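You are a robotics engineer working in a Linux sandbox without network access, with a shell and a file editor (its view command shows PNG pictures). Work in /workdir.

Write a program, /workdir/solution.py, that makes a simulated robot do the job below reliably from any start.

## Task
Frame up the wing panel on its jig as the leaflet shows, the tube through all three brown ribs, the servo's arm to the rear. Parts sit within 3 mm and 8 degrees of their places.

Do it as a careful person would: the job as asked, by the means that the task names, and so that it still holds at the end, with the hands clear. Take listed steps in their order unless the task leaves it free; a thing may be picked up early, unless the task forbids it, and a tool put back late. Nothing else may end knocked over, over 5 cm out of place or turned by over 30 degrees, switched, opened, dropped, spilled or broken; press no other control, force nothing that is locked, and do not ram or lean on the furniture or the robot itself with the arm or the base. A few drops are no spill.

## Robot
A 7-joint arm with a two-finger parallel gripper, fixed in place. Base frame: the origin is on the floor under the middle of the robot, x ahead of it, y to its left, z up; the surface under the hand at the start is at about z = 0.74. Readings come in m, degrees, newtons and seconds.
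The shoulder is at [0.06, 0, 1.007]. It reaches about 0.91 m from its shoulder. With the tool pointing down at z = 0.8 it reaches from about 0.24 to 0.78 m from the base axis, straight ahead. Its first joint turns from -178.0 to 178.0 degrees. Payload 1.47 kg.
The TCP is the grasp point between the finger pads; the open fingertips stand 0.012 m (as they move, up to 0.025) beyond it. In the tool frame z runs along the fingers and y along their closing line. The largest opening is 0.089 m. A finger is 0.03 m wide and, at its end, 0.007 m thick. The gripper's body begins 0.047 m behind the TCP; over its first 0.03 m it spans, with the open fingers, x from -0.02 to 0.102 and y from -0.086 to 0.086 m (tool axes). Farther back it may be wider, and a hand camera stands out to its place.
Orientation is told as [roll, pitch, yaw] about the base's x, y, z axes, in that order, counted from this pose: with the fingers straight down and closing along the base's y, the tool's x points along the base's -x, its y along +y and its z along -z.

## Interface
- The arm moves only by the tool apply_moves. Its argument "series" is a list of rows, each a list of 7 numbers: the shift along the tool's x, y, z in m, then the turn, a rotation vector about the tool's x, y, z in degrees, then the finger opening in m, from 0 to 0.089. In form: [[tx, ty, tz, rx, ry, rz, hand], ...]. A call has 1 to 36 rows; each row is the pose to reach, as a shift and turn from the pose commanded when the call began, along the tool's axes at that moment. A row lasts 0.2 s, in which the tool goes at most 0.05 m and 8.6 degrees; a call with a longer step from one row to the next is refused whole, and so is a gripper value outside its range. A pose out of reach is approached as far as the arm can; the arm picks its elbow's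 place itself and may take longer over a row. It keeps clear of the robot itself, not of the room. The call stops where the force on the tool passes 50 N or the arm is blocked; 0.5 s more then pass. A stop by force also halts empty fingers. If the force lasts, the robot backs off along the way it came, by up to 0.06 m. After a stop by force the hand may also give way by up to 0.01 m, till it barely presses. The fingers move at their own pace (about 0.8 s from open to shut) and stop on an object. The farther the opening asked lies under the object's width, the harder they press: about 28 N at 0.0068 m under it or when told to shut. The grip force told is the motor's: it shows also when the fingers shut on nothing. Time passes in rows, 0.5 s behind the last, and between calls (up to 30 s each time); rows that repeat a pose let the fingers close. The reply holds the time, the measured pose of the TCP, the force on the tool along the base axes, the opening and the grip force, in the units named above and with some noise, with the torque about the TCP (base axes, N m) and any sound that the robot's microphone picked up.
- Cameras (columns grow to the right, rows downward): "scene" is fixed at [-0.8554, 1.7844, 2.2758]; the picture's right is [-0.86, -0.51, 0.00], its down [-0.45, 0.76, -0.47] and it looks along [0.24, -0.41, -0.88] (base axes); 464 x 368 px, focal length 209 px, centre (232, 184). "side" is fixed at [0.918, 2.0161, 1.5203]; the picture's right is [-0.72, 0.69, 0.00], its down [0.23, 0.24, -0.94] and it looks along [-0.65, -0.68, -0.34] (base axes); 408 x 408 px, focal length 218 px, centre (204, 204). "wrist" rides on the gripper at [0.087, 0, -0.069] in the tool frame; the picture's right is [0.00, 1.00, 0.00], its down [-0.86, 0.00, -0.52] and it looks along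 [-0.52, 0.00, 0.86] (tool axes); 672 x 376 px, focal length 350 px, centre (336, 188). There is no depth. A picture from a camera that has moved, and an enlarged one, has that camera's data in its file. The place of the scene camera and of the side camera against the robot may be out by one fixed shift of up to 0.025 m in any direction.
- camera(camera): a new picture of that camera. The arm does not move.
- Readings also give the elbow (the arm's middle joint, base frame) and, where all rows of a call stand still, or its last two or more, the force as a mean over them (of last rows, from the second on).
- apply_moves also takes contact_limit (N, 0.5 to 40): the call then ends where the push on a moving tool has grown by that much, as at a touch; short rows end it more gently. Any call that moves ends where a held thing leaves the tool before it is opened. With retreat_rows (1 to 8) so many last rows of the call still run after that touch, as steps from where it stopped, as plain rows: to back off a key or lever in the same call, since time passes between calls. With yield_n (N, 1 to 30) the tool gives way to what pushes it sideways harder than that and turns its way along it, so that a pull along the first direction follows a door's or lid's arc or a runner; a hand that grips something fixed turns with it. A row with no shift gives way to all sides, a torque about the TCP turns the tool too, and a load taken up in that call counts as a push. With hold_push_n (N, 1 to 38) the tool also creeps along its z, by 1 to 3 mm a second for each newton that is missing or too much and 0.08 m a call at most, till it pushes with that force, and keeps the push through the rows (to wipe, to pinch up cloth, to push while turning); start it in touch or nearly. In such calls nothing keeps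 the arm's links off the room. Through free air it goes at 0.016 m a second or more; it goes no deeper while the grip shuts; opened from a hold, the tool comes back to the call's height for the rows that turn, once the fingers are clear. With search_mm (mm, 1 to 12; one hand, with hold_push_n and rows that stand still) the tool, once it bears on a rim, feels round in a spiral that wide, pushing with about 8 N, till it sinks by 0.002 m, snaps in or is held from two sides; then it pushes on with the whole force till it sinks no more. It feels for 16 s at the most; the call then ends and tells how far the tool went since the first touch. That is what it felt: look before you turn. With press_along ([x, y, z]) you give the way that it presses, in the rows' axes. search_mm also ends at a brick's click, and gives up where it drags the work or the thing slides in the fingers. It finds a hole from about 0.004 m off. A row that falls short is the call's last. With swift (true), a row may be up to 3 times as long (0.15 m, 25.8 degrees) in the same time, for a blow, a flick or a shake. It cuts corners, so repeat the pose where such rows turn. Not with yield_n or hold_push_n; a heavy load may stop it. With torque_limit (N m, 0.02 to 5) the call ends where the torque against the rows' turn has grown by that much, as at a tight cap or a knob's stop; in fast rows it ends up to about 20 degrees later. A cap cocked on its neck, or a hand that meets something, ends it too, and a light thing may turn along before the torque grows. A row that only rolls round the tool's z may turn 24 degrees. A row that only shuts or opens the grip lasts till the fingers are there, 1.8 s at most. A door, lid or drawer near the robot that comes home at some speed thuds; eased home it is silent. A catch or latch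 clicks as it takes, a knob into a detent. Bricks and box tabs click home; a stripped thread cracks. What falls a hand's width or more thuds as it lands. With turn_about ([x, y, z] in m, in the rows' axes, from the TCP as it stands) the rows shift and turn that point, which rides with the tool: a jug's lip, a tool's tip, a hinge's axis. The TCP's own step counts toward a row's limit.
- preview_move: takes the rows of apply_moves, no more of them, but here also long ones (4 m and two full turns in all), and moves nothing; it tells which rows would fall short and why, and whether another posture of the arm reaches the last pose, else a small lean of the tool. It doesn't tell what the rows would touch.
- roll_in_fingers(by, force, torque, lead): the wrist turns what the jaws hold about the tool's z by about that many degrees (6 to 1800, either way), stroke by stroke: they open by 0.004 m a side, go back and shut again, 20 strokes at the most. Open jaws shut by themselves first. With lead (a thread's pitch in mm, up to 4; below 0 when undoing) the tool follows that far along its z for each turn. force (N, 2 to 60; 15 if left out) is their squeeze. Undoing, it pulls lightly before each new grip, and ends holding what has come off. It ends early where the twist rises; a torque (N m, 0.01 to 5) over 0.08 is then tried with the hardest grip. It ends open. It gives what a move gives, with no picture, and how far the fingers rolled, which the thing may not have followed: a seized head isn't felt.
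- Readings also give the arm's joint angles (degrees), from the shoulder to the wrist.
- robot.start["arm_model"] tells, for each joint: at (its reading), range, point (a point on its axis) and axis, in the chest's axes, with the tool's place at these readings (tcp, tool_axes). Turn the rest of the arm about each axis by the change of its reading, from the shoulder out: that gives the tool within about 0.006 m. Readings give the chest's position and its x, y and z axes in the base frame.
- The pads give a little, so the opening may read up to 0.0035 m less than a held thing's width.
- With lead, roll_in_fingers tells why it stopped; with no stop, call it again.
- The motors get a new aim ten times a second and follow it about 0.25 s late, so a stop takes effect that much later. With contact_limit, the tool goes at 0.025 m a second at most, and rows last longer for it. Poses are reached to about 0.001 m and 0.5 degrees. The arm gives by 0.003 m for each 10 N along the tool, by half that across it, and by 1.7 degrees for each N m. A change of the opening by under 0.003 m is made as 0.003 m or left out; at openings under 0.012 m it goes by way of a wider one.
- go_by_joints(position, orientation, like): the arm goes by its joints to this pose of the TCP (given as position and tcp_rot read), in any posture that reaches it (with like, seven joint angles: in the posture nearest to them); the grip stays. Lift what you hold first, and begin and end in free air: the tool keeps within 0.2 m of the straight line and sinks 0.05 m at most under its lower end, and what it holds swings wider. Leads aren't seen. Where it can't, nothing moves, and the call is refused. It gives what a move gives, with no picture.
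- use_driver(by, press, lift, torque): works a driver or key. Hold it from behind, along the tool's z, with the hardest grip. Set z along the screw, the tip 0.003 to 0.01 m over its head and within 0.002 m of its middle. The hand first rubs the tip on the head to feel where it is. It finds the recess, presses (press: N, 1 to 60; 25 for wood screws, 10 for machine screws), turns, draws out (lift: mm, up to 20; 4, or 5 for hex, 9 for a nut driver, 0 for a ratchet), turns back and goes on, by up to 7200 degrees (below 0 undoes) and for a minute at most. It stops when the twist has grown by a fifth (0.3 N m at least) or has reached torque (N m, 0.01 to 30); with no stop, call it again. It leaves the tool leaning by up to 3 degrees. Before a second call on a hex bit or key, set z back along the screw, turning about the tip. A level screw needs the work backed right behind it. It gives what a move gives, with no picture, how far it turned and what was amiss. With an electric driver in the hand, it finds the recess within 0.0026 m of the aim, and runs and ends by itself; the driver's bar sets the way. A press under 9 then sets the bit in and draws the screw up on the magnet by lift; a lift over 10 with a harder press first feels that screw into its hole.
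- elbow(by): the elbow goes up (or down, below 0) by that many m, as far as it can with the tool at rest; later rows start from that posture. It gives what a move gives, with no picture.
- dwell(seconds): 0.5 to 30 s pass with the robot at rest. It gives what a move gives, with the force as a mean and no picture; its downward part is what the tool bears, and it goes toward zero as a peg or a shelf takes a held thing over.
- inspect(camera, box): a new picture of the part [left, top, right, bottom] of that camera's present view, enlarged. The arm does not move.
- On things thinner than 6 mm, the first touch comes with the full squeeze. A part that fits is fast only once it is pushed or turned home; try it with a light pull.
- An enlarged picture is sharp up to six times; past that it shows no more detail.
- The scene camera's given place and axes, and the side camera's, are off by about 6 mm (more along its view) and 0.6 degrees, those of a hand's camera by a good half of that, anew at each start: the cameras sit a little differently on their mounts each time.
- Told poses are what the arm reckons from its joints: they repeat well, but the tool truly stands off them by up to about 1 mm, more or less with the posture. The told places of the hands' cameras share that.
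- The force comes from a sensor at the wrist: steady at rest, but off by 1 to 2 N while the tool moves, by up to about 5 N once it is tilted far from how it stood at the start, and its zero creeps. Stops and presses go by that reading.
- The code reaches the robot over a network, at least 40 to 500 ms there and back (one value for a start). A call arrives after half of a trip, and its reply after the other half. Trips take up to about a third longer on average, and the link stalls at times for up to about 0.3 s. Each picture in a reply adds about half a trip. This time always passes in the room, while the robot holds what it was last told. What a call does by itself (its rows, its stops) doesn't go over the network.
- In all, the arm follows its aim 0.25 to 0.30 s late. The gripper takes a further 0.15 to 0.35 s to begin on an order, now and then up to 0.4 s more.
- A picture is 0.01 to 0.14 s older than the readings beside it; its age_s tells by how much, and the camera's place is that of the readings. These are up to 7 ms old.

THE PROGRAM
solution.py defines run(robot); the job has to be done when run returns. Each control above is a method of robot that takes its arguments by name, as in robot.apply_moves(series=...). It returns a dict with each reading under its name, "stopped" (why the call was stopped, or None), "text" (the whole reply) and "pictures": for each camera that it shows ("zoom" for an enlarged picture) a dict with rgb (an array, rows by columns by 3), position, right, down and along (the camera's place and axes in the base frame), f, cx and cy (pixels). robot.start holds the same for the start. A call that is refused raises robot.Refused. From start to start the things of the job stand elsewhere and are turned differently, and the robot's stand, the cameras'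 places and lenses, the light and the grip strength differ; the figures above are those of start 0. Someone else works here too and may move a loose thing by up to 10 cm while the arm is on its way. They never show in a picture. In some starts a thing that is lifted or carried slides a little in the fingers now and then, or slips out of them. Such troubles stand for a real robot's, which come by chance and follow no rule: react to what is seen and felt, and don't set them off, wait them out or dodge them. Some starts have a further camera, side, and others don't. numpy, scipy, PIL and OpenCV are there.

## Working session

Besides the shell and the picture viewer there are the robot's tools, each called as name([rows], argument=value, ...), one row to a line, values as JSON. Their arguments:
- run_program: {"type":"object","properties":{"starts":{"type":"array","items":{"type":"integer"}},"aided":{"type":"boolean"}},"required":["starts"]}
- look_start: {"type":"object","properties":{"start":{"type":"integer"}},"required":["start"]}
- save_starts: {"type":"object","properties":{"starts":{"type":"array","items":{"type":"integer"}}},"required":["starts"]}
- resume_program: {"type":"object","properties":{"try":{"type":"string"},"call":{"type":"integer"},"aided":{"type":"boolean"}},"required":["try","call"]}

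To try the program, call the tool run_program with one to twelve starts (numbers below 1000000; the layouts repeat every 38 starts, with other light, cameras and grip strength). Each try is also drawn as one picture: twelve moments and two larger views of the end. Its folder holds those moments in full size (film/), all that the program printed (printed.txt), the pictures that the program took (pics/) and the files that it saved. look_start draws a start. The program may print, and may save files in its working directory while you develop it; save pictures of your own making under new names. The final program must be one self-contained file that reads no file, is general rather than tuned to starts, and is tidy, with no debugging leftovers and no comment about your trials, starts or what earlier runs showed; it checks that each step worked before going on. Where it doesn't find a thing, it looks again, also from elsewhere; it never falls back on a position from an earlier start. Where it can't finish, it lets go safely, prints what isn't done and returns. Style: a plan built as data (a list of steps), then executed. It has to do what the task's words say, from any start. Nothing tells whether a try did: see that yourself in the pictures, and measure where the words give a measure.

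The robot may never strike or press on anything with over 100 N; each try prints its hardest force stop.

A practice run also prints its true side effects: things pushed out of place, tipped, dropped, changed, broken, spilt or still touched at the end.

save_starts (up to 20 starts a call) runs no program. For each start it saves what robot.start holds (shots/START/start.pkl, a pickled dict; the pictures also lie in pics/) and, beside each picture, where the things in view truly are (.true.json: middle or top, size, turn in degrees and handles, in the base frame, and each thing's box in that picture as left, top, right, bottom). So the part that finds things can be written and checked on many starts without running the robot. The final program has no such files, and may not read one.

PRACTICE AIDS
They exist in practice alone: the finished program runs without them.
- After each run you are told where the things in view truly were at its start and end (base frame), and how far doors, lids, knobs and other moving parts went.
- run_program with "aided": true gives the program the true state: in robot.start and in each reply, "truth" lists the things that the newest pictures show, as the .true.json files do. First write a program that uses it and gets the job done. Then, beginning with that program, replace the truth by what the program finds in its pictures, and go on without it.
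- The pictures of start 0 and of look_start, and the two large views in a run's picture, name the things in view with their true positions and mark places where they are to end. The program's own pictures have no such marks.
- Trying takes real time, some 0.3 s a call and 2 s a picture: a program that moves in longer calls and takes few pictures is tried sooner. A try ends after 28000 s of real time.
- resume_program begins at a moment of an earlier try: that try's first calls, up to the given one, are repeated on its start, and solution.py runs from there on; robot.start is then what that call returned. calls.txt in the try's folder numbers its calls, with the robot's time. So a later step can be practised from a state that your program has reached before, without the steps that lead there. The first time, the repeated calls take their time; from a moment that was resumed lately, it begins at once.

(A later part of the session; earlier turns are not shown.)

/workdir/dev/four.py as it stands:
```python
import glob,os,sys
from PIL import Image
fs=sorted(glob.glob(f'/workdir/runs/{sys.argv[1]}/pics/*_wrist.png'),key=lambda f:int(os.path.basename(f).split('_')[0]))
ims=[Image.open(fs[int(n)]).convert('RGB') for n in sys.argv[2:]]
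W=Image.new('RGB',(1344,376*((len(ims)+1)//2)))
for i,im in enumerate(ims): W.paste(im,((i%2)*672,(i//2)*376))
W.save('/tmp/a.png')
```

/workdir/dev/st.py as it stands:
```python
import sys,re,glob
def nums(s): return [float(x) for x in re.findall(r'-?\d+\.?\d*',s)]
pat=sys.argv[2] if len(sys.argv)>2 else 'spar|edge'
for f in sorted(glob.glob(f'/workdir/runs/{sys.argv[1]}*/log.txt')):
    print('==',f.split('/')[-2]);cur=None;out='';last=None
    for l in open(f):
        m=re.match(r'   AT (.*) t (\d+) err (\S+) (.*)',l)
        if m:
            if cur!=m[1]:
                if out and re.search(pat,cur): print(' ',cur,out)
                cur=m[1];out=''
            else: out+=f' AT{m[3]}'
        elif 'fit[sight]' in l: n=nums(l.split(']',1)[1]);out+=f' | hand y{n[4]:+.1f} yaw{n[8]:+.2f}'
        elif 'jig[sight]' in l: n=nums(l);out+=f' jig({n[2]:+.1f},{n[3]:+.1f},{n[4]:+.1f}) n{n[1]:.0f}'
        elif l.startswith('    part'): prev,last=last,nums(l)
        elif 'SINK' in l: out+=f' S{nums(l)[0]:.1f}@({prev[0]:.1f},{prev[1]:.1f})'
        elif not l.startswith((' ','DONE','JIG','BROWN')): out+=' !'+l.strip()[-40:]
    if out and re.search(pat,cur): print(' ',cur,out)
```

```bash
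cd /workdir; cut -c1-130 runs/028_start8/log.txt | sed -n 126,290p
```

```text
   SINK 0.2
   fit[measure] n44 0.91 135 [ 0.15  0.16  0.74  0.95 -0.84 -0.39] 
   AT pale rib at -120 mm t 296 err 0.7 [  -3.61 -119.65    0.63    1.04   -0.84   -0.39] [ 0.39  0.35  0.63  1.04 -0.84 -0.39]
DONE pale rib at -120 mm t 296 real 595
   fit[measure] n46 0.87 134 [-0.56 -0.02 -0.11 -0.43 -0.09  0.07] 
   AT pale rib at -80 mm t 301 err 395.2 [-108.75  300.75  -11.55   -0.42   -0.08    0.01] 
   GRASP [-8.  0.  8.] yaw 0 (0, 14)
   fit[take] n47 1.00 97 [ 0.1   0.46  0.01 -0.01  0.    0.12] 
    tips c [-117.1   301.83    2.09] F [ 0.1   0.1  -0.1  -0.01  0.    0.  ] w 14.8 
    tips c [-118.08  301.37   -5.51] F [ 0.1  -0.1   0.    0.01  0.01  0.  ] w 14.8 
   fit[sight] n48 0.85 11 [ 0.   -0.58 -0.    0.    0.   -0.3 ] 
   jig[sight] 0.93 355 [-0.26  0.29 -0.55  0.12 -0.02 -0.05]
    part c [ -4.35 -79.17  18.53] F [ 0.15  0.17  0.2   0.03 -0.01 -0.01] w 2.8 
    part c [ -3.76 -79.72  15.53] F [ 0.02  1.65  0.74  0.08  0.01 -0.03] w 3.2 
    part   [ -3.9  -79.87  13.75] F [ 0.04  1.4   0.86  0.06 -0.01 -0.01] w 3.2 
    part   [ -3.91 -79.63  12.45] F [-0.27  0.83  1.49  0.04 -0.02 -0.02] w 3.2 
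    part   [ -3.91 -79.63  12.35] F [-0.57  0.53  2.72  0.02  0.01 -0.05] w 3.2 
    part   [ -3.81 -79.63  12.35] F [-2.2   1.1   6.21  0.05  0.06 -0.01] w 3.2 
    part   [ -4.61 -79.53  12.45] F [ 0.89  0.49  0.86  0.03 -0.03 -0.01] w 3.2 
   SINK 13.1
    part   [ -3.81 -79.43  12.05] F [-1.09  0.48  2.57  0.02  0.01 -0.02] w 3.2 
    part   [ -3.26 -79.57  12.03] F [-2.29  1.55  3.27  0.06 -0.02 -0.05] w 3.2 
    part   [ -4.21 -79.53  12.45] F [ 0.24  0.48  0.81  0.03 -0.01 -0.02] w 3.2 
    part   [ -4.31 -79.56  12.45] F [ 0.85  2.15  2.15  0.08  0.02 -0.03] w 3.2 
    part   [ -4.85 -79.66  12.36] F [ 2.5   1.43  1.54  0.05 -0.02 -0.02] w 3.2 
    part   [ -4.89 -79.72  12.61] F [ 4.88  1.23  0.42  0.05 -0.12 -0.03] w 3.2 
    part   [ -4.9  -79.79  12.38] F [ 2.95  0.57  3.36  0.03  0.04 -0.02] w 3.2 
    part   [ -4.8  -79.29  12.28] F [ 2.58 -0.56  2.35 -0.01  0.    0.04] w 2.8 
    part   [ -4.6  -78.74  12.18] F [ 2.63 -0.87  2.61 -0.01  0.02  0.  ] w 2.8 
    part   [ -4.66 -78.78  12.17] F [ 2.04 -0.09  3.09  0.02  0.03  0.04] w 2.8 
    part   [ -4.65 -79.13  12.16] F [1.24 0.84 3.62 0.03 0.   0.  ] w 2.8 
    part   [ -4.85 -79.46  12.36] F [ 1.67  1.79  2.54  0.05 -0.02 -0.06] w 3.2 
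    part   [ -4.85 -79.61  12.36] F [ 0.73  3.5   3.2   0.11 -0.06 -0.06] w 3.2 
    part   [ -4.85 -80.35  12.26] F [ 0.29  4.15  3.52  0.13 -0.06 -0.08] w 3.2 
    part   [ -4.9  -80.35  12.25] F [-0.27  3.36  2.21  0.12 -0.09 -0.05] w 3.2 
    part   [ -4.56 -80.57  12.23] F [-1.67  3.21  2.69  0.12 -0.08 -0.05] w 3.2 
    part   [ -3.61 -80.86  12.21] F [-2.44  2.99  2.59  0.1  -0.05 -0.03] w 3.2 
    part   [ -3.21 -80.92  12.21] F [-3.22  2.42  2.72  0.08 -0.05 -0.02] w 3.2 
    part   [ -3.01 -80.67  12.32] F [-4.9   1.51  3.1   0.05 -0.04  0.02] w 3.2 
    part   [ -2.22 -80.67  12.38] F [-5.88  1.56  3.62  0.04  0.06  0.05] w 3.2 
    part   [ -2.18 -80.54  12.37] F [-5.41  0.35  1.91  0.01  0.05  0.04] w 3.2 
    part   [ -2.28 -79.95  12.27] F [-7.04 -0.19  3.61  0.01  0.09  0.04] w 3.2 
    part   [ -2.23 -79.49  12.29] F [-2.78 -0.98  0.62 -0.04  0.08 -0.02] w 2.8 
    part   [ -2.17 -79.34  12.2 ] F [-2.67 -0.57  1.36 -0.03  0.06 -0.02] w 2.8 
    part   [ -2.22 -79.08  12.12] F [-1.58 -1.42  0.77 -0.05  0.09 -0.01] w 2.8 
    part   [ -2.26 -78.86  12.23] F [-0.3  -2.56  1.65 -0.06  0.08  0.05] w 2.8 
    part   [ -3.71 -78.62  12.35] F [ 1.32 -2.36  1.85 -0.09  0.04  0.03] w 2.8 
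    part   [ -3.81 -78.67  12.25] F [ 1.82 -1.55  1.99 -0.03  0.02  0.02] w 2.8 
    part   [ -4.25 -78.67  12.17] F [ 3.09 -0.85  2.92 -0.04  0.03  0.  ] w 2.8 
    part   [ -4.75 -78.47  12.5 ] F [ 4.2  -0.91  1.21 -0.04 -0.07  0.01] w 2.8 
    part   [ -4.79 -78.5   12.61] F [ 5.87 -0.07  1.93 -0.01 -0.1  -0.03] w 2.8 
    part   [ -4.79 -78.47  12.71] F [ 4.73 -0.94  1.95 -0.03 -0.1   0.02] w 2.8 
    part   [ -4.74 -78.42  12.73] F [ 5.53 -2.21  1.52 -0.07 -0.12  0.  ] w 2.8 
    part   [ -4.85 -78.32  12.6 ] F [ 3.89 -3.04  3.24 -0.07 -0.05  0.02] w 2.8 
    part   [ -4.8  -78.19  12.38] F [ 2.8  -4.06  3.65 -0.1   0.02  0.03] w 3.2 
    part   [ -4.85 -77.65  12.5 ] F [ 3.6  -4.81  2.09 -0.12 -0.06  0.05] w 3.2 
    part   [ -4.9  -77.68  12.38] F [ 2.62 -3.34  2.5  -0.08 -0.03  0.04] w 3.2 
    part   [ -4.86 -77.62  12.27] F [ 1.94 -2.21  2.98 -0.05  0.01  0.06] w 3.2 
    part   [ -4.91 -77.67  12.15] F [ 1.32 -1.04  3.64 -0.01  0.06  0.01] w 3.2 
    part   [ -4.91 -78.02  12.15] F [1.44 0.01 2.62 0.01 0.   0.  ] w 3.2 
    part   [ -4.91 -78.96  11.95] F [ 1.23  1.13  3.    0.06 -0.02 -0.02] w 2.8 
    part   [ -4.91 -79.41  11.95] F [ 1.    1.66  3.29  0.07 -0.03  0.  ] w 3.2 
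    part   [ -4.91 -79.64  12.15] F [-0.03  3.36  3.99  0.12 -0.05 -0.02] w 3.2 
    part   [ -4.9  -79.98  12.15] F [ 0.23  4.01  2.63  0.13 -0.05 -0.04] w 3.2 
   RUB free
pale rib at -80 mm: it does not go into its place
    part c [-108.49  301.35    0.02] F [-0.02  0.73  0.66  0.05 -0.03 -0.03] w 3.2 stopped in row 13: the force on the tool change
    part   [-108.39  301.2     0.02] F [-2.02  0.88  4.25  0.04  0.04 -0.06] w 3.2 
    part   [-108.89  300.49    0.22] F [ 0.93  1.97  0.48  0.1  -0.04 -0.07] w 3.2 
   SINK 11.6
   fit[measure] n50 0.89 138 [ -0.77   0.66 -11.56   0.11   0.08   0.48] 
   AT pale rib at -80 mm t 412 err 395.8 [-108.26  301.56  -11.12   -0.28   -0.1     0.31] 
   GRASP [-8.  0.  8.] yaw 0 (0, 14)
   fit[take] n51 0.96 96 [ 0.56  0.23 -0.01 -0.02 -0.02  0.11] 
    tips c [-117.43  301.36    1.89] F [ 0.    0.   -0.1   0.01 -0.01  0.01] w 14.8 
    tips c [-115.96  301.8    -4.11] F [-0.1   0.   -0.2   0.   -0.01  0.  ] w 14.8 
   fit[sight] n52 1.00 12 [-0.   -0.64  0.    0.   -0.   -0.07] 
   jig[sight] 0.87 325 [-0.54 -0.46 -0.45  0.08 -0.05 -0.01]
    part c [ -4.75 -81.38  18.67] F [-0.08 -0.07  0.1   0.03 -0.02  0.  ] w 3.2 
    part c [ -4.76 -80.14  16.77] F [ 0.01 -0.06  0.1   0.01 -0.01  0.  ] w 3.2 
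    part   [ -4.36 -80.34  14.67] F [ 0.13  0.02  0.19 -0.01  0.01  0.01] w 3.2 
    part   [ -4.57 -80.54  12.67] F [0.03 0.1  0.24 0.   0.   0.  ] w 3.2 
    part   [ -4.37 -80.64  10.57] F [-0.02  0.1   0.34  0.01  0.    0.01] w 3.2 
    part   [ -4.47 -80.74   8.87] F [ 0.05 -0.04  0.5   0.01  0.01  0.  ] w 3.2 
    part   [ -4.23 -80.84   8.66] F [-0.6   0.28  3.28  0.01  0.11  0.  ] w 3.2 
    part   [ -4.17 -81.04   8.57] F [-0.19  0.63  4.79  0.02  0.14 -0.01] w 3.2 
    part   [ -5.03 -80.54   8.66] F [ 0.79 -0.54  2.48  0.    0.08  0.01] w 3.2 
    part   [ -5.23 -80.34   8.66] F [ 0.39 -0.17  1.21 -0.01  0.04  0.01] w 3.2 
   SINK 9.1
    part   [ -3.73 -80.04   8.56] F [-0.32 -0.04  1.91  0.01  0.07  0.  ] w 3.2 
    part   [ -4.67 -80.24   8.57] F [0.66 0.12 2.79 0.   0.05 0.  ] w 3.2 
    part   [ -5.17 -80.34   8.57] F [1.12 0.15 2.69 0.   0.03 0.  ] w 3.2 
    part   [ -5.16 -80.33   8.7 ] F [ 4.56 -0.08  1.57  0.   -0.03  0.  ] w 3.2 
    part   [ -5.31 -80.2    8.71] F [ 5.18 -1.1   1.08 -0.02 -0.1   0.02] w 3.2 
    part   [ -6.68 -78.71   6.28] F [ 1.64 -0.93  0.2  -0.05 -0.02 -0.04] w 2.8 
   RUB drops
    part   [ -6.68 -78.81   5.58] F [ 0.39 -0.56  0.74 -0.03 -0.02 -0.02] w 3.2 
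    part   [ -6.33 -78.84   5.29] F [-0.53 -0.02  3.35 -0.01 -0.03  0.  ] w 3.2 
    part   [ -6.13 -78.94   5.19] F [-2.24  0.58  5.69 -0.01 -0.09  0.  ] w 3.2 
    part   [ -6.52 -78.71   5.21] F [ 1.33 -1.08  2.3  -0.07 -0.14 -0.05] w 3.2 
    part   [ -6.73 -78.71   5.39] F [ 1.54 -0.99  1.28 -0.03 -0.08 -0.03] w 2.8 
   SINK 5.7
    part   [ -6.08 -78.71   5.58] F [-0.8  -0.62  1.06 -0.01  0.02 -0.04] w 3.2 
    part   [ -5.64 -78.65   5.26] F [-2.95 -0.25  2.66  0.    0.07  0.02] w 3.2 
    part   [ -5.78 -78.64   5.27] F [-1.45 -0.17  2.6  -0.01  0.04 -0.02] w 3.2 
    part   [ -6.07 -78.74   5.1 ] F [ 0.89  0.03  2.03  0.   -0.09  0.05] w 3.2 
    part   [ -6.71 -79.04   5.31] F [ 3.41  0.18  2.19 -0.01 -0.07  0.  ] w 3.2 
    part   [ -6.76 -78.95   5.43] F [ 6.8  -1.23  0.57 -0.04 -0.15  0.01] w 3.2 
    part   [ -6.81 -78.91   5.32] F [ 5.46 -2.01  2.13 -0.07 -0.09  0.06] w 3.2 
    part   [ -6.56 -78.58   5.23] F [ 6.2  -3.13  1.81 -0.09 -0.09  0.05] w 3.2 
    part   [ -6.52 -78.21   5.22] F [ 5.06 -3.94  2.01 -0.13 -0.11 -0.05] w 2.8 
    part   [ -6.52 -78.25   5.22] F [ 5.71 -2.2   2.12 -0.08 -0.09 -0.07] w 2.8 
    part   [ -6.52 -78.29   5.22] F [ 4.81 -0.85  2.68 -0.05 -0.08 -0.09] w 2.8 
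    part   [ -6.62 -78.42   5.22] F [ 3.74  0.33  3.25 -0.03 -0.1  -0.02] w 2.8 
    part   [ -6.61 -78.74   5.21] F [ 2.79  1.5   3.76  0.   -0.12 -0.02] w 3.2 
    part   [ -7.01 -79.36   5.11] F [ 4.89  1.85  1.68  0.   -0.12  0.06] w 3.2 
    part   [ -6.87 -79.46   5.2 ] F [ 2.29  2.87  4.21  0.02 -0.08  0.02] w 3.2 
    part   [ -6.92 -79.6    5.19] F [ 2.09  3.74  2.98  0.04 -0.1   0.01] w 3.2 
    part   [ -6.92 -79.65   5.19] F [ 1.26  5.01  3.46  0.05 -0.09 -0.01] w 3.2 
    part   [ -6.78 -80.06   5.47] F [ 0.41  4.86  2.46  0.07 -0.09 -0.04] w 2.8 
    part   [ -6.43 -80.07   5.36] F [-1.3   5.05  3.08  0.07 -0.08 -0.08] w 2.8 
    part   [ -6.29 -80.14   5.55] F [-2.91  4.13  3.67  0.04 -0.02 -0.05] w 3.2 
    part   [ -6.3  -80.08   5.52] F [-4.97  4.24  4.54  0.05  0.04 -0.04] w 3.2 
    part   [ -6.16 -80.08   5.51] F [-5.94  4.02  3.64  0.05  0.07  0.  ] w 3.2 
    part   [ -4.91 -80.24   5.3 ] F [-4.62  2.43  2.99  0.04  0.17 -0.01] w 3.2 
    part   [ -4.87 -80.2    5.29] F [-3.26  1.1   0.89  0.02  0.15  0.  ] w 3.2 
    part   [ -4.77 -80.26   5.19] F [-5.31  0.38  2.65 -0.01  0.15  0.01] w 3.2 
    part   [ -4.67 -80.23   5.19] F [-6.59 -0.58  3.18 -0.02  0.18  0.01] w 3.2 
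    part   [ -4.67 -79.93   5.19] F [-5.95 -1.65  2.78 -0.05  0.18  0.01] w 3.2 
    part   [ -4.58 -78.92   5.39] F [-3.49 -1.36  0.63 -0.06  0.13 -0.01] w 3.2 
    part   [ -4.62 -78.73   5.3 ] F [-2.51 -1.02  1.38 -0.03  0.14 -0.02] w 3.2 
    part   [ -4.61 -78.58   5.43] F [-1.28 -1.9   1.14 -0.07  0.13 -0.05] w 2.8 
    part   [ -4.75 -78.58   5.34] F [-0.99 -2.21  0.97 -0.08  0.08 -0.1 ] w 2.8 
    part   [ -5.09 -78.15   4.98] F [ 0.35 -3.3   0.93 -0.08  0.01 -0.14] w 2.8 
    part   [ -5.23 -78.19   4.99] F [ 1.49 -2.53  1.   -0.07 -0.03 -0.11] w 2.8 
    part   [ -5.87 -78.28   5.1 ] F [ 2.28 -2.06  1.9  -0.07 -0.04 -0.11] w 2.8 
    part   [ -6.52 -78.18   4.92] F [ 3.56 -1.85  1.95 -0.07 -0.04 -0.08] w 2.8 
    part   [ -6.56 -78.13   4.93] F [ 5.03 -2.31  1.3  -0.09 -0.04 -0.1 ] w 2.8 
    part   [ -6.57 -78.17   5.  ] F [ 3.35 -1.46  0.83 -0.07 -0.05 -0.07] w 2.8 
    part   [ -6.53 -78.54   4.89] F [ 1.61  0.67  2.14  0.02 -0.06  0.02] w 3.2 
    part   [ -6.63 -78.6    5.19] F [ 3.89  0.26  0.41  0.   -0.05  0.  ] w 3.2 
    part   [ -6.24 -78.75   5.26] F [ 0.95  0.24  0.91 -0.01  0.    0.  ] w 3.2 
   RUB caught
   fit[measure] n54 0.80 103 [ 1.38  0.75  5.94 -1.28 -0.3  -0.02] 
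   AT pale rib at -80 mm t 518 err 5.9 [ -2.61 -79.95   5.79  -1.3   -0.26   0.06] [ 1.39  0.05  5.79 -1.3  -0.26  0.06]
   GRASP [3. 0. 8.] yaw 0 (0, 14)
   fit[take] n55 0.66 49 [-1.17  0.13  0.01  0.   -0.    0.12] 
    tips c [ -1.55 -79.14  18.42] F [ 0.1   0.    0.1  -0.01  0.02  0.01] w 14.8 
    tips c [ -0.96 -79.03  12.82] F [ 0.1   0.2  -0.1  -0.02  0.03  0.01] w 14.8 
    part c [ -4.49 -78.79   7.5 ] F [ 1.75  1.79 -0.4   0.03 -0.04 -0.03] w 2.8 
    part   [ -4.79 -78.59   6.1 ] F [ 1.92  1.69  0.27  0.02 -0.07 -0.05] w 2.8 
    part   [ -4.79 -78.59   5.2 ] F [ 1.75  1.83  2.47  0.01 -0.04 -0.05] w 2.8 
    part   [ -4.39 -78.59   4.9 ] F [-0.61  2.13  5.02  0.03 -0.04 -0.05] w 2.8 
    part   [ -4.74 -78.55   5.09] F [ 2.47  0.04  1.76  0.   -0.13 -0.03] w 2.8 
    part   [ -4.75 -78.49   5.2 ] F [ 1.22  0.38  0.89  0.   -0.06 -0.02] w 2.8 
   SINK 5.4
    part   [ -4.21 -78.39   5.21] F [-1.36  0.57  2.62  0.    0.01 -0.01] w 3.2 
    part   [ -3.72 -78.49   5.42] F [-3.47  0.64  3.54  0.    0.04  0.  ] w 3.2 
    part   [ -3.81 -78.39   5.61] F [-0.74  0.32  0.87 -0.01  0.02  0.  ] w 3.2 
    part   [ -4.3 -78.6   5.4] F [ 0.33  0.59  1.58  0.   -0.08 -0.01] w 3.2 
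    part   [ -4.59 -78.59   5.4 ] F [ 2.35  0.66  1.98  0.   -0.08 -0.02] w 3.2 
    part   [ -4.74 -78.5    5.39] F [ 4.52  0.52  1.24 -0.01 -0.06  0.  ] w 3.2 
    part   [ -4.74 -78.55   5.39] F [ 4.85 -0.37  2.25 -0.03 -0.05  0.03] w 3.2 
    part   [ -4.74 -78.41   5.39] F [ 4.27 -1.52  2.28 -0.06 -0.03  0.06] w 3.2 
    part   [ -4.74 -78.26   5.39] F [ 4.55 -2.53  2.01 -0.1  -0.04  0.03] w 3.2 
```

```bash
cd /workdir; awk '/DONE tube/{f=1} f' runs/028_start99/log.txt | cut -c1-140 | head -40; python3 dev/st.py 028_start99 'spar|tube'; python3 dev/st.py 028_start55 'tube'
```

```text
DONE tube t 1325 real 2439
   fit[search] 0.75 464 [-191.85  -36.89  -12.67   -0.33   -0.15   10.12]
   fit[search] 0.64 407 [-192.06  -36.91  -12.54    0.25    1.12 -169.73]
   fit[search] 0.76 467 [-191.84  -36.89  -12.67   -0.34   -0.15   10.11]
   fit[search] 0.64 412 [-192.06  -36.92  -12.54    0.25    1.11 -169.75]
   fit[search] 0.76 466 [-191.83  -36.89  -12.67   -0.32   -0.15   10.1 ]
   fit[search] 0.64 410 [-192.06  -36.91  -12.53    0.24    1.11 -169.74]
   fit[measure] n133 0.80 252 [ 0.37  0.02  0.41  0.72 -0.19  0.09] 
   fit[measure] n133 0.72 229 [ 0.18  0.    0.51 -0.72  0.54 -0.02] 
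   AT servo mount t 1344 err 192.3 [-191.48  -36.81  -12.26    0.38   -0.34   10.2 ] 
   GRASP [24.4  0.  14. ] yaw 90 (0, 16.6)
   fit[take] n134 0.87 112 [-0.18 -0.09 -0.01 -0.02  0.    0.36] 
    tips c [-167.81  -31.98    7.51] F [ 0.1   0.    0.1  -0.01  0.01  0.  ] w 17.6 
    tips c [-167.27  -32.32    1.71] F [-0.1  -0.1   0.1   0.   -0.02 -0.01] w 17.6 
   fit[sight] n135 0.78 71 [ 0.47 -0.56 -0.   -0.   -0.   -0.16] 
   jig[sight] 0.93 166 [-0.8  -0.   -0.39  0.03 -0.02  0.09]
    part c [ -0.96 -61.14  36.44] F [ 0.16  0.11  0.15 -0.05  0.03  0.05] w 0.0 stopped in row 6: the held thing left the tool; the commande
servo mount: it is not between the fingers
   fit[measure] n137 0.32 86 [-3.45  6.39 -4.48 12.25 -0.31  1.9 ] 
servo mount: it is not to be seen
   fit[measure] n157 0.35 92 [-3.95  6.53 -5.02 11.33  0.    2.07] 
servo mount: it is not to be seen
   fit[measure] n177 0.33 86 [-3.86  6.4  -4.74 11.69 -0.38  2.19] 
servo mount: it is not to be seen
   fit[measure] n197 0.35 92 [-4.07  6.57 -4.62 11.88 -0.59  2.35] 
servo mount: it is not to be seen
   fit[measure] n217 0.24 59 [-1.    3.62 -1.74  6.19 -0.61 -0.06] 
servo mount: it is not to be seen
   fit[measure] n237 0.35 92 [-3.03  6.33 -3.97 12.61 -0.04  2.15] 
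Traceback (most recent call last):
  File "solution.py", line 1413, in run
    try: (globals().get('test') or run0)(robot)
         ~~~~~~~~~~~~~~~~~~~~~~~~~~~~~~~^^^^^^^
  File "solution.py", line 1315, in test
    if mode is None: return run0(robot)
                            ~~~~^^^^^^^
  File "solution.py", line 1278, in run
    action(builder, *arguments)
    ~~~~~~^^^^^^^^^^^^^^^^^^^^^
  File "solution.py", line 1383, in g
== 028_start99
  tall spar  | hand y-0.2 yaw-0.05 jig(+0.0,+0.1,-0.2) n366 S4.5@(-35.9,0.3) S0.1@(-35.5,3.0) AT0.5
  low spar  | hand y-0.1 yaw-0.05 jig(-0.5,+0.9,-0.1) n306 S4.9@(33.4,0.9) S1.0@(30.3,1.4) AT5.1 | hand y-0.2 yaw-0.02 jig(-0.8,+0.6,-0.2) n316 S3.7@(33.0,0.5) !low spar: it does not go into its place S1.2@(-20.7,-259.7) AT266.8 | hand y-0.2 yaw-0.07 jig(-0.8,+1.3,-0.1) n310 S4.0@(33.7,1.1) S-0.0@(34.6,3.4) AT0.6
  tube  | hand y-0.1 yaw+0.10 jig(-0.8,+0.3,-0.4) n125 !tube: it does not go through the ribs S-1.7@(-149.3,110.1) AT139.3 | hand y-0.1 yaw+0.05 jig(-0.8,-0.3,-0.1) n138 AT1.6
== 028_start55
  tube  | hand y+0.6 yaw+0.21 jig(-0.4,+0.6,-0.2) n115 !tube: it does not go through the ribs S-1.4@(-149.1,109.4) AT139.5 | hand y+0.6 yaw+0.13 jig(-0.2,-0.4,-0.1) n132 AT1.7
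```

```bash
cd /workdir; python3 dev/four.py 028_start99 136 137 138 139 140 141
```

```text
(no output)
```

View /tmp/a.png

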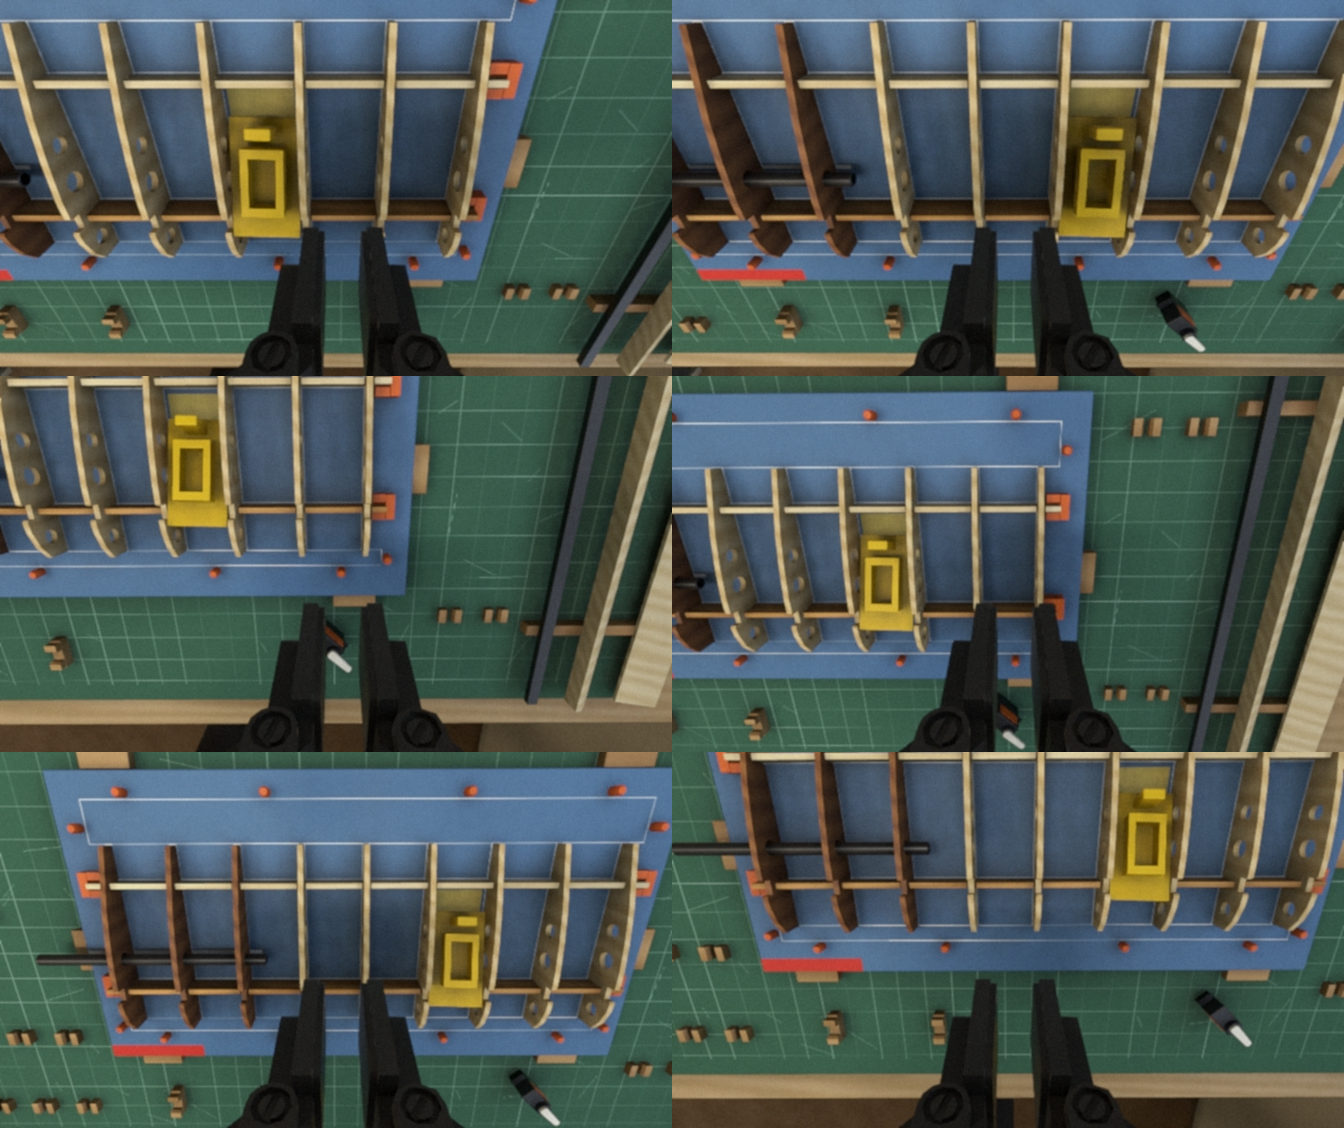

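```bash
cd /workdir; awk '/DONE tall spar/{f=1} /DONE low spar/{f=0} f' runs/028_start99/log.txt | cut -c1-110 | sed 's/  */ /g' | awk 'NR<=135'
```

```text
DONE tall spar t 139 real 233
 fit[measure] n26 0.95 467 [ 0.4 0.19 0.65 0.27 -0.03 0.1 ] 
 AT low spar t 151 err 266.1 [ -19.45 -260.47 -10.93 0.16 0.04 0.03] 
 GRASP [-20. 0. 3.] yaw 0 (0, 14)
 fit[take] n27 0.99 464 [ 0. -0.01 0.02 0.09 0.01 -0.11] 
 tips c [ -39.62 -259.97 -2.86] F [ 0. -0.1 0. 0.02 -0.01 0. ] w 14.8 
 tips c [ -40.05 -259.96 -8.86] F [0. 0. 0. 0.01 0. 0. ] w 14.8 
 fit[sight] n28 1.00 197 [ 0. -0.1 0. 0. -0. -0.05] 
 jig[sight] 0.95 306 [-0.52 0.9 -0.09 -0. -0.01 0.02]
 part c [33.94 1.15 14.53] F [-0.14 -0.08 0.21 -0.01 -0.02 0. ] w 2.9 
 part c [33.23 1.4 11.87] F [-0.11 -0.09 0.15 0.01 -0.02 0. ] w 2.9 
 part [33.33 0.3 9.77] F [-0.09 0.02 0.18 -0.02 0. 0. ] w 2.9 
 part [33.29 1.56 8.27] F [ 0.8 0.27 1.22 -0.19 -0.05 -0.06] w 2.9 
 part [33.1 0.71 6.51] F [ 0.66 0.42 1.88 -0.28 0.03 -0.07] w 2.9 
 part [33.2 0.71 5.01] F [-0.63 0.45 3.05 -0.22 0.04 -0.05] w 2.9 
 part [33.35 0.76 4.97] F [-0.74 -0.44 3.77 -0.16 0.04 -0.02] w 2.9 
 part [33.5 0.76 4.97] F [-1.04 0.56 6.01 -0.2 0.03 -0.06] w 3.2 
 part [33.64 0.76 4.97] F [-1.08 -0.14 7.32 -0.15 0.03 -0.01] w 2.9 
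 part [33.43 0.86 4.97] F [ 0.96 -0.52 3.16 -0.19 -0.02 0.02] w 2.9 
 part [32.61 0.66 5.27] F [ 1.53 0.36 0.48 -0.17 -0.06 -0.12] w 3.2 
 SINK 4.9
 part [32.85 -0.14 5.27] F [-0.75 1.18 3.32 -0.18 -0.01 -0.1 ] w 3.2 
 part [33.1 -0.54 5.27] F [-0.47 1.63 4.32 -0.17 0. -0.05] w 3.2 
 part [32.95 -0.9 5.24] F [ 1.51 1.62 3.5 -0.19 -0.07 -0.07] w 3.2 
 part [32.46 -2.2 5.24] F [ 2.44 1.9 3.17 -0.19 -0.08 -0.15] w 3.2 
 part [32.36 -2.3 5.24] F [ 1.59 0.98 4.56 -0.15 -0.06 -0.14] w 3.2 
 part [32.27 -2.3 5.24] F [ 2.59 -0.93 4.15 -0.12 -0.08 -0.12] w 3.2 
 part [32.22 -2.1 5.14] F [ 0.3 -1.79 6.03 -0.11 -0.02 -0.12] w 3.2 
 part [31.99 -1.29 5.23] F [ 1.32 -2.31 4.61 -0.08 -0.05 -0.13] w 3.2 
 part [32.27 -0.09 5.13] F [ 0.2 -2.14 4.97 -0.09 -0.03 -0.11] w 3.2 
 part [32.28 1.21 5.23] F [ 1.43 -2.46 4.58 -0.07 -0.04 -0.13] w 3.2 
 part [32.27 2.41 5.13] F [ 0.45 -2.28 4.85 -0.05 -0.04 -0.12] w 3.2 
 part [32.52 2.61 5.13] F [-1.36 -1.13 5.73 -0.09 0.02 -0.14] w 3.2 
 part [32.81 2.81 5.04] F [-1.84 -0.19 6.06 -0.17 0.04 -0.15] w 3.2 
 part [33.35 2.71 5.04] F [-1.89 0.76 5.54 -0.13 0.05 -0.09] w 3.2 
 part [33.74 2.51 5.24] F [-2.06 1.67 5.45 -0.14 0.04 -0.06] w 3.2 
 part [34.17 1.81 5.14] F [-2.33 2.25 5.55 -0.15 0.07 0.01] w 2.9 
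 part [34.7 0.91 4.94] F [-0.87 2.3 4.89 -0.14 0. 0.04] w 2.9 
 part [34.45 -0.29 5.14] F [ 0.67 1.9 4.29 -0.15 -0.04 0.06] w 2.9 
 part [34.3 -0.4 5.14] F [ 2.33 0.63 3.39 -0.12 -0.08 0.08] w 2.9 
 part [34.05 -0.5 5.14] F [ 4.43 0.71 2.41 -0.15 -0.13 0.07] w 2.9 
 part [32.07 -0.8 5.33] F [ 3.83 0.06 3.91 -0.14 -0.08 -0.16] w 3.2 
 part [31.68 -0.7 5.33] F [ 3.69 -0.79 5.21 -0.1 -0.1 -0.19] w 3.2 
 part [30.86 -0.5 5.13] F [ 4.55 -0.83 5.09 -0.11 -0.13 -0.31] w 3.2 
 part [30.62 -0.3 5.13] F [ 4.36 -1.94 5.15 -0.09 -0.12 -0.32] w 3.2 
 part [27.9 0.85 2.22] F [ 3.88 -2.02 0.86 0.02 -0.15 -0.62] w 3.2 
 RUB drops
 part [28.64 1.14 0.75] F [ 3.35 -1.48 2.15 0.18 -0.11 -0.54] w 3.2 
 part [29.18 1.24 0.75] F [ 1.57 -1.13 4.98 0.17 -0.08 -0.47] w 3.2 
 part [29.82 1.24 0.85] F [ 0.61 -0.98 6.53 0.14 -0.05 -0.42] w 3.2 
 part [29.41 1.29 0.89] F [ 3.38 -1.07 2.21 0.18 -0.09 -0.43] w 3.2 
 part [29.95 1.3 0.89] F [ 2.68 -0.68 1.13 0.1 -0.12 -0.46] w 3.2 
 part [30.29 1.39 0.89] F [ 1.79 -1.29 1.64 0.09 -0.09 -0.41] w 3.2 
 part [30.04 1.7 1.09] F [ 0.94 -0.45 0.59 0.07 -0.06 -0.4 ] w 3.2 
 SINK 1.0
 fit[measure] n32 0.62 226 [-0. -3.34 3.46 1.4 -1.3 -0.91] 
 AT low spar t 252 err 5.1 [ 30.78 0.18 3.8 1.45 -1.21 -91.02] [-0.18 -3.22 3.8 1.44 -1.22 -1. ]
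 fit[measure] n40 0.88 306 [-0.17 -1.61 -3.08 -0.75 1. -0.56] 
 GRASP [-20. 0. 3.] yaw 0 (0, 14)
 fit[take] n41 0.94 479 [ 0. 0.29 0.01 0.08 0.01 -0.11] 
 tips c [29.43 28.73 8.5 ] F [ 0.3 0. 0.3 0.01 0.05 -0.01] w 14.8 
 tips c [29.04 27.72 2.4 ] F [0.1 0.1 0.4 0. 0.02 0.01] w 14.8 
 fit[sight] n42 0.99 198 [ 0. -0.19 0. 0. -0. -0.02] 
 jig[sight] 0.97 316 [-0.82 0.64 -0.21 -0.02 -0.03 -0.02]
 part c [33.23 1.67 14.85] F [ 0.04 -0.26 -0.2 0.04 0.01 0. ] w 2.9 
 part c [33.18 0.13 11.22] F [ 0.19 -0.26 -0.04 0.02 0.05 0. ] w 2.9 
 part [33.59 0.23 9.22] F [ 0.09 -0.02 0.03 0.01 0.03 0. ] w 2.9 
 part [32.99 0.98 7.95] F [-0.02 0. 0.94 -0.18 -0.02 -0.02] w 2.9 
 part [32.83 1.08 5.85] F [-0.09 0.1 1.06 -0.15 -0.01 0. ] w 2.9 
 part [33.03 0.98 4.35] F [-0.06 0.09 1.08 -0.15 -0.01 0. ] w 2.9 
 part [33.44 0.93 3.92] F [-1.64 0.44 4.25 -0.12 0.02 -0.04] w 2.9 
 part [33.69 0.78 3.58] F [-1.31 0.62 5.72 -0.04 0.01 -0.06] w 2.9 
 part [33.89 0.68 3.58] F [-1.91 0.65 7.06 -0.08 0.05 -0.02] w 2.9 
 part [33.02 0.48 3.58] F [ 1.15 0.17 3.05 -0.02 0. 0.04] w 2.9 
 part [32.56 0.48 3.58] F [ 0.67 -0.19 0.79 0. 0.01 0.09] w 3.2 
 SINK 3.7
 part [33.18 0.18 3.58] F [-0.65 0.8 3.01 -0.07 0.02 0.05] w 2.9 
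 part [33.18 0.02 3.55] F [ 0.07 1.1 2.9 -0.08 0.02 0.02] w 2.9 
 part [33.23 -0.88 3.55] F [ 0.61 1.64 4.23 -0.03 0. 0.02] w 2.9 
 part [33.01 -1.68 3.85] F [ 0.25 2.09 5.14 -0.03 0.02 0.02] w 2.9 
 part [32.71 -1.88 3.85] F [ 1.84 0.39 3.83 -0.01 -0.04 0.08] w 3.2 
 part [32.56 -1.88 3.85] F [ 2.03 -0.5 4.82 0.02 -0.03 0.1 ] w 3.2 
 part [32.51 -1.68 3.85] F [ 0.46 -1.46 5.36 0.06 0.02 0.13] w 3.2 
 part [32.47 -1.28 3.85] F [ 0.91 -2.23 5.16 0.06 0. 0.14] w 3.2 
 part [32.71 0.22 3.65] F [ 1.08 -2.12 5.06 0.04 -0.02 0.15] w 3.2 
 part [32.76 0.72 3.65] F [-0.3 -2.29 4.3 0.04 0.04 0.15] w 3.2 
 part [32.82 0.72 3.65] F [-0.67 -3.53 5.53 0.09 0.05 0.17] w 3.2 
 part [32.62 0.88 3.48] F [ 0.77 -4.72 3.83 0.11 0.01 0.18] w 3.2 
 part [32.57 0.98 3.48] F [ 0.54 -5.6 4.99 0.12 0. 0.21] w 3.2 
 part [32.57 1.08 3.48] F [ 1.2 -6.68 4.68 0.12 0. 0.21] w 3.2 
 part [32.59 1.13 3.52] F [-0.45 -7.56 5.14 0.09 0.02 0.24] w 3.2 
 part [32.69 1.13 3.42] F [-2.32 -7.59 5.72 0.07 0.09 0.25] w 3.2 
 part [32.89 1.08 3.55] F [-2.66 -6.76 4.61 0.05 0.1 0.22] w 3.2 
 part [33.92 1.38 3.55] F [-3.98 -6.95 5.99 0.07 0.11 0.32] w 3.2 
 part [34.12 1.38 3.55] F [-3.08 -6. 4.59 0.07 0.08 0.3 ] w 3.2 
 part [35.1 1.28 3.56] F [-3.86 -5.14 5.12 0.01 0.13 0.29] w 3.2 
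 part [35.3 1.29 3.65] F [-2.05 -3.98 4.35 -0.01 0.06 0.26] w 3.2 
 part [35.35 1.29 3.65] F [-0.69 -3. 3.8 -0.02 0.03 0.21] w 3.2 
 part [35.44 1.29 3.55] F [-0.64 -1.78 4.97 -0.02 0.02 0.18] w 3.2 
 part [35.49 1.29 3.55] F [-0.58 -0.81 4.97 -0.08 0.06 0.16] w 3.2 
 part [35.34 1.23 3.52] F [ 0.78 0.17 4.5 -0.08 0.01 0.12] w 3.2 
 part [34.59 0.83 3.92] F [ 1.61 0.93 4.47 -0.06 0.02 0.09] w 3.2 
 part [33.75 0.43 3.62] F [ 1.82 0.28 4.81 -0.07 0. 0.03] w 3.2 
 part [32.75 0.38 3.48] F [ 2.02 0.23 4.86 -0.03 -0.01 0.07] w 3.2 
 part [31.36 0.38 3.58] F [ 2.35 0.01 4.44 -0.03 0. 0.21] w 3.2 
 part [31.31 0.27 3.58] F [ 1.21 0.91 5.09 -0.03 0.02 0.19] w 3.2 
 part [31.41 0.07 3.58] F [ 0.64 1.92 5.41 -0.03 0.03 0.18] w 3.2 
 part [31.78 -1.12 3.68] F [ 0.5 2.24 5.42 -0.03 0.04 0.16] w 3.2 
 part [31.68 -2.08 3.65] F [ 0.35 2.26 5.48 -0.02 0.02 0.15] w 3.2 
 part [32.4 -3.78 3.55] F [-0.71 2.03 5.9 0.04 0.04 0.1 ] w 3.2 
 part [32.46 -3.88 3.55] F [-0.03 0.55 4.37 -0.03 0.01 0.16] w 3.2 
 part [32.46 -3.88 3.55] F [ 0.44 -0.43 4.21 0.04 0. 0.11] w 3.2 
 part [32.51 -3.78 3.55] F [ 0.28 -1.32 5.35 0.05 0. 0.12] w 3.2 
 part [32.38 -3.48 3.55] F [ 0.96 -2.24 5.09 0.08 -0.01 0.15] w 3.2 
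 part [32.63 -1.18 3.45] F [ 0.13 -1.85 4.12 0.09 0.01 0.11] w 3.2 
 part [32.57 -0.68 3.45] F [ 0.87 -2.47 5.1 0.1 -0.02 0.12] w 3.2 
 part [32.61 0.62 3.55] F [ 0.94 -2.63 4.99 0.15 -0.06 0.13] w 3.2 
 part [32.72 1.02 3.55] F [-1.44 -2.84 5.8 0.13 -0.01 0.13] w 3.2 
 part [32.72 1.02 3.55] F [-0.19 -4.18 4.12 0.17 -0.04 0.14] w 3.2 
 part [32.72 1.12 3.55] F [ 0.5 -5.25 3.8 0.18 -0.07 0.16] w 3.2 
 part [32.77 1.12 3.55] F [ 0.3 -6.17 4.9 0.22 -0.06 0.18] w 3.2 
 part [32.74 1.33 3.62] F [ 1.4 -7.96 4.4 0.16 -0.1 0.2 ] w 3.2 
 part [32.79 1.33 3.52] F [-1.42 -7.04 5.4 0.13 -0.03 0.2 ] w 3.2 
 part [32.99 1.43 3.52] F [-3.71 -6.93 6. 0.11 0.03 0.21] w 3.2 
 part [33.95 1.53 3.62] F [-4.46 -6.09 6.17 0.03 0.05 0.3 ] w 3.2 
 part [34.7 1.53 3.42] F [-4.46 -6.16 5.23 0.03 0.04 0.33] w 3.2 
 part [35.27 1.33 3.62] F [-4.79 -5.06 5.46 0.03 0.05 0.25] w 3.2 
 part [36.33 1.93 3.62] F [-5.38 -3.67 5.75 0.02 0.06 0.19] w 3.2 
 part [36.42 2.03 3.62] F [-5.1 -2.09 4.65 -0.02 0.05 0.15] w 3.2 
 part [36.42 2.13 3.62] F [-3.35 -1.07 4. -0.04 0.02 0.12] w 3.2 
 part [36.47 2.13 3.62] F [-4.73 0.12 5.7 -0.05 0.04 0.11] w 3.2 
 part [36.56 2.08 3.59] F [-3.11 1.06 5.17 -0.03 -0.02 0.09] w 3.2 
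 part [36.55 1.88 3.59] F [-2.62 1.87 3.87 -0.04 -0.02 0.07] w 3.2 
 part [36.61 -0.27 3.55] F [-0.76 1.29 4.16 0.02 -0.03 0.08] w 2.9 
 part [36.63 -0.37 3.55] F [ 0.02 0.11 3.83 0.12 -0.02 0.02] w 2.9 
```

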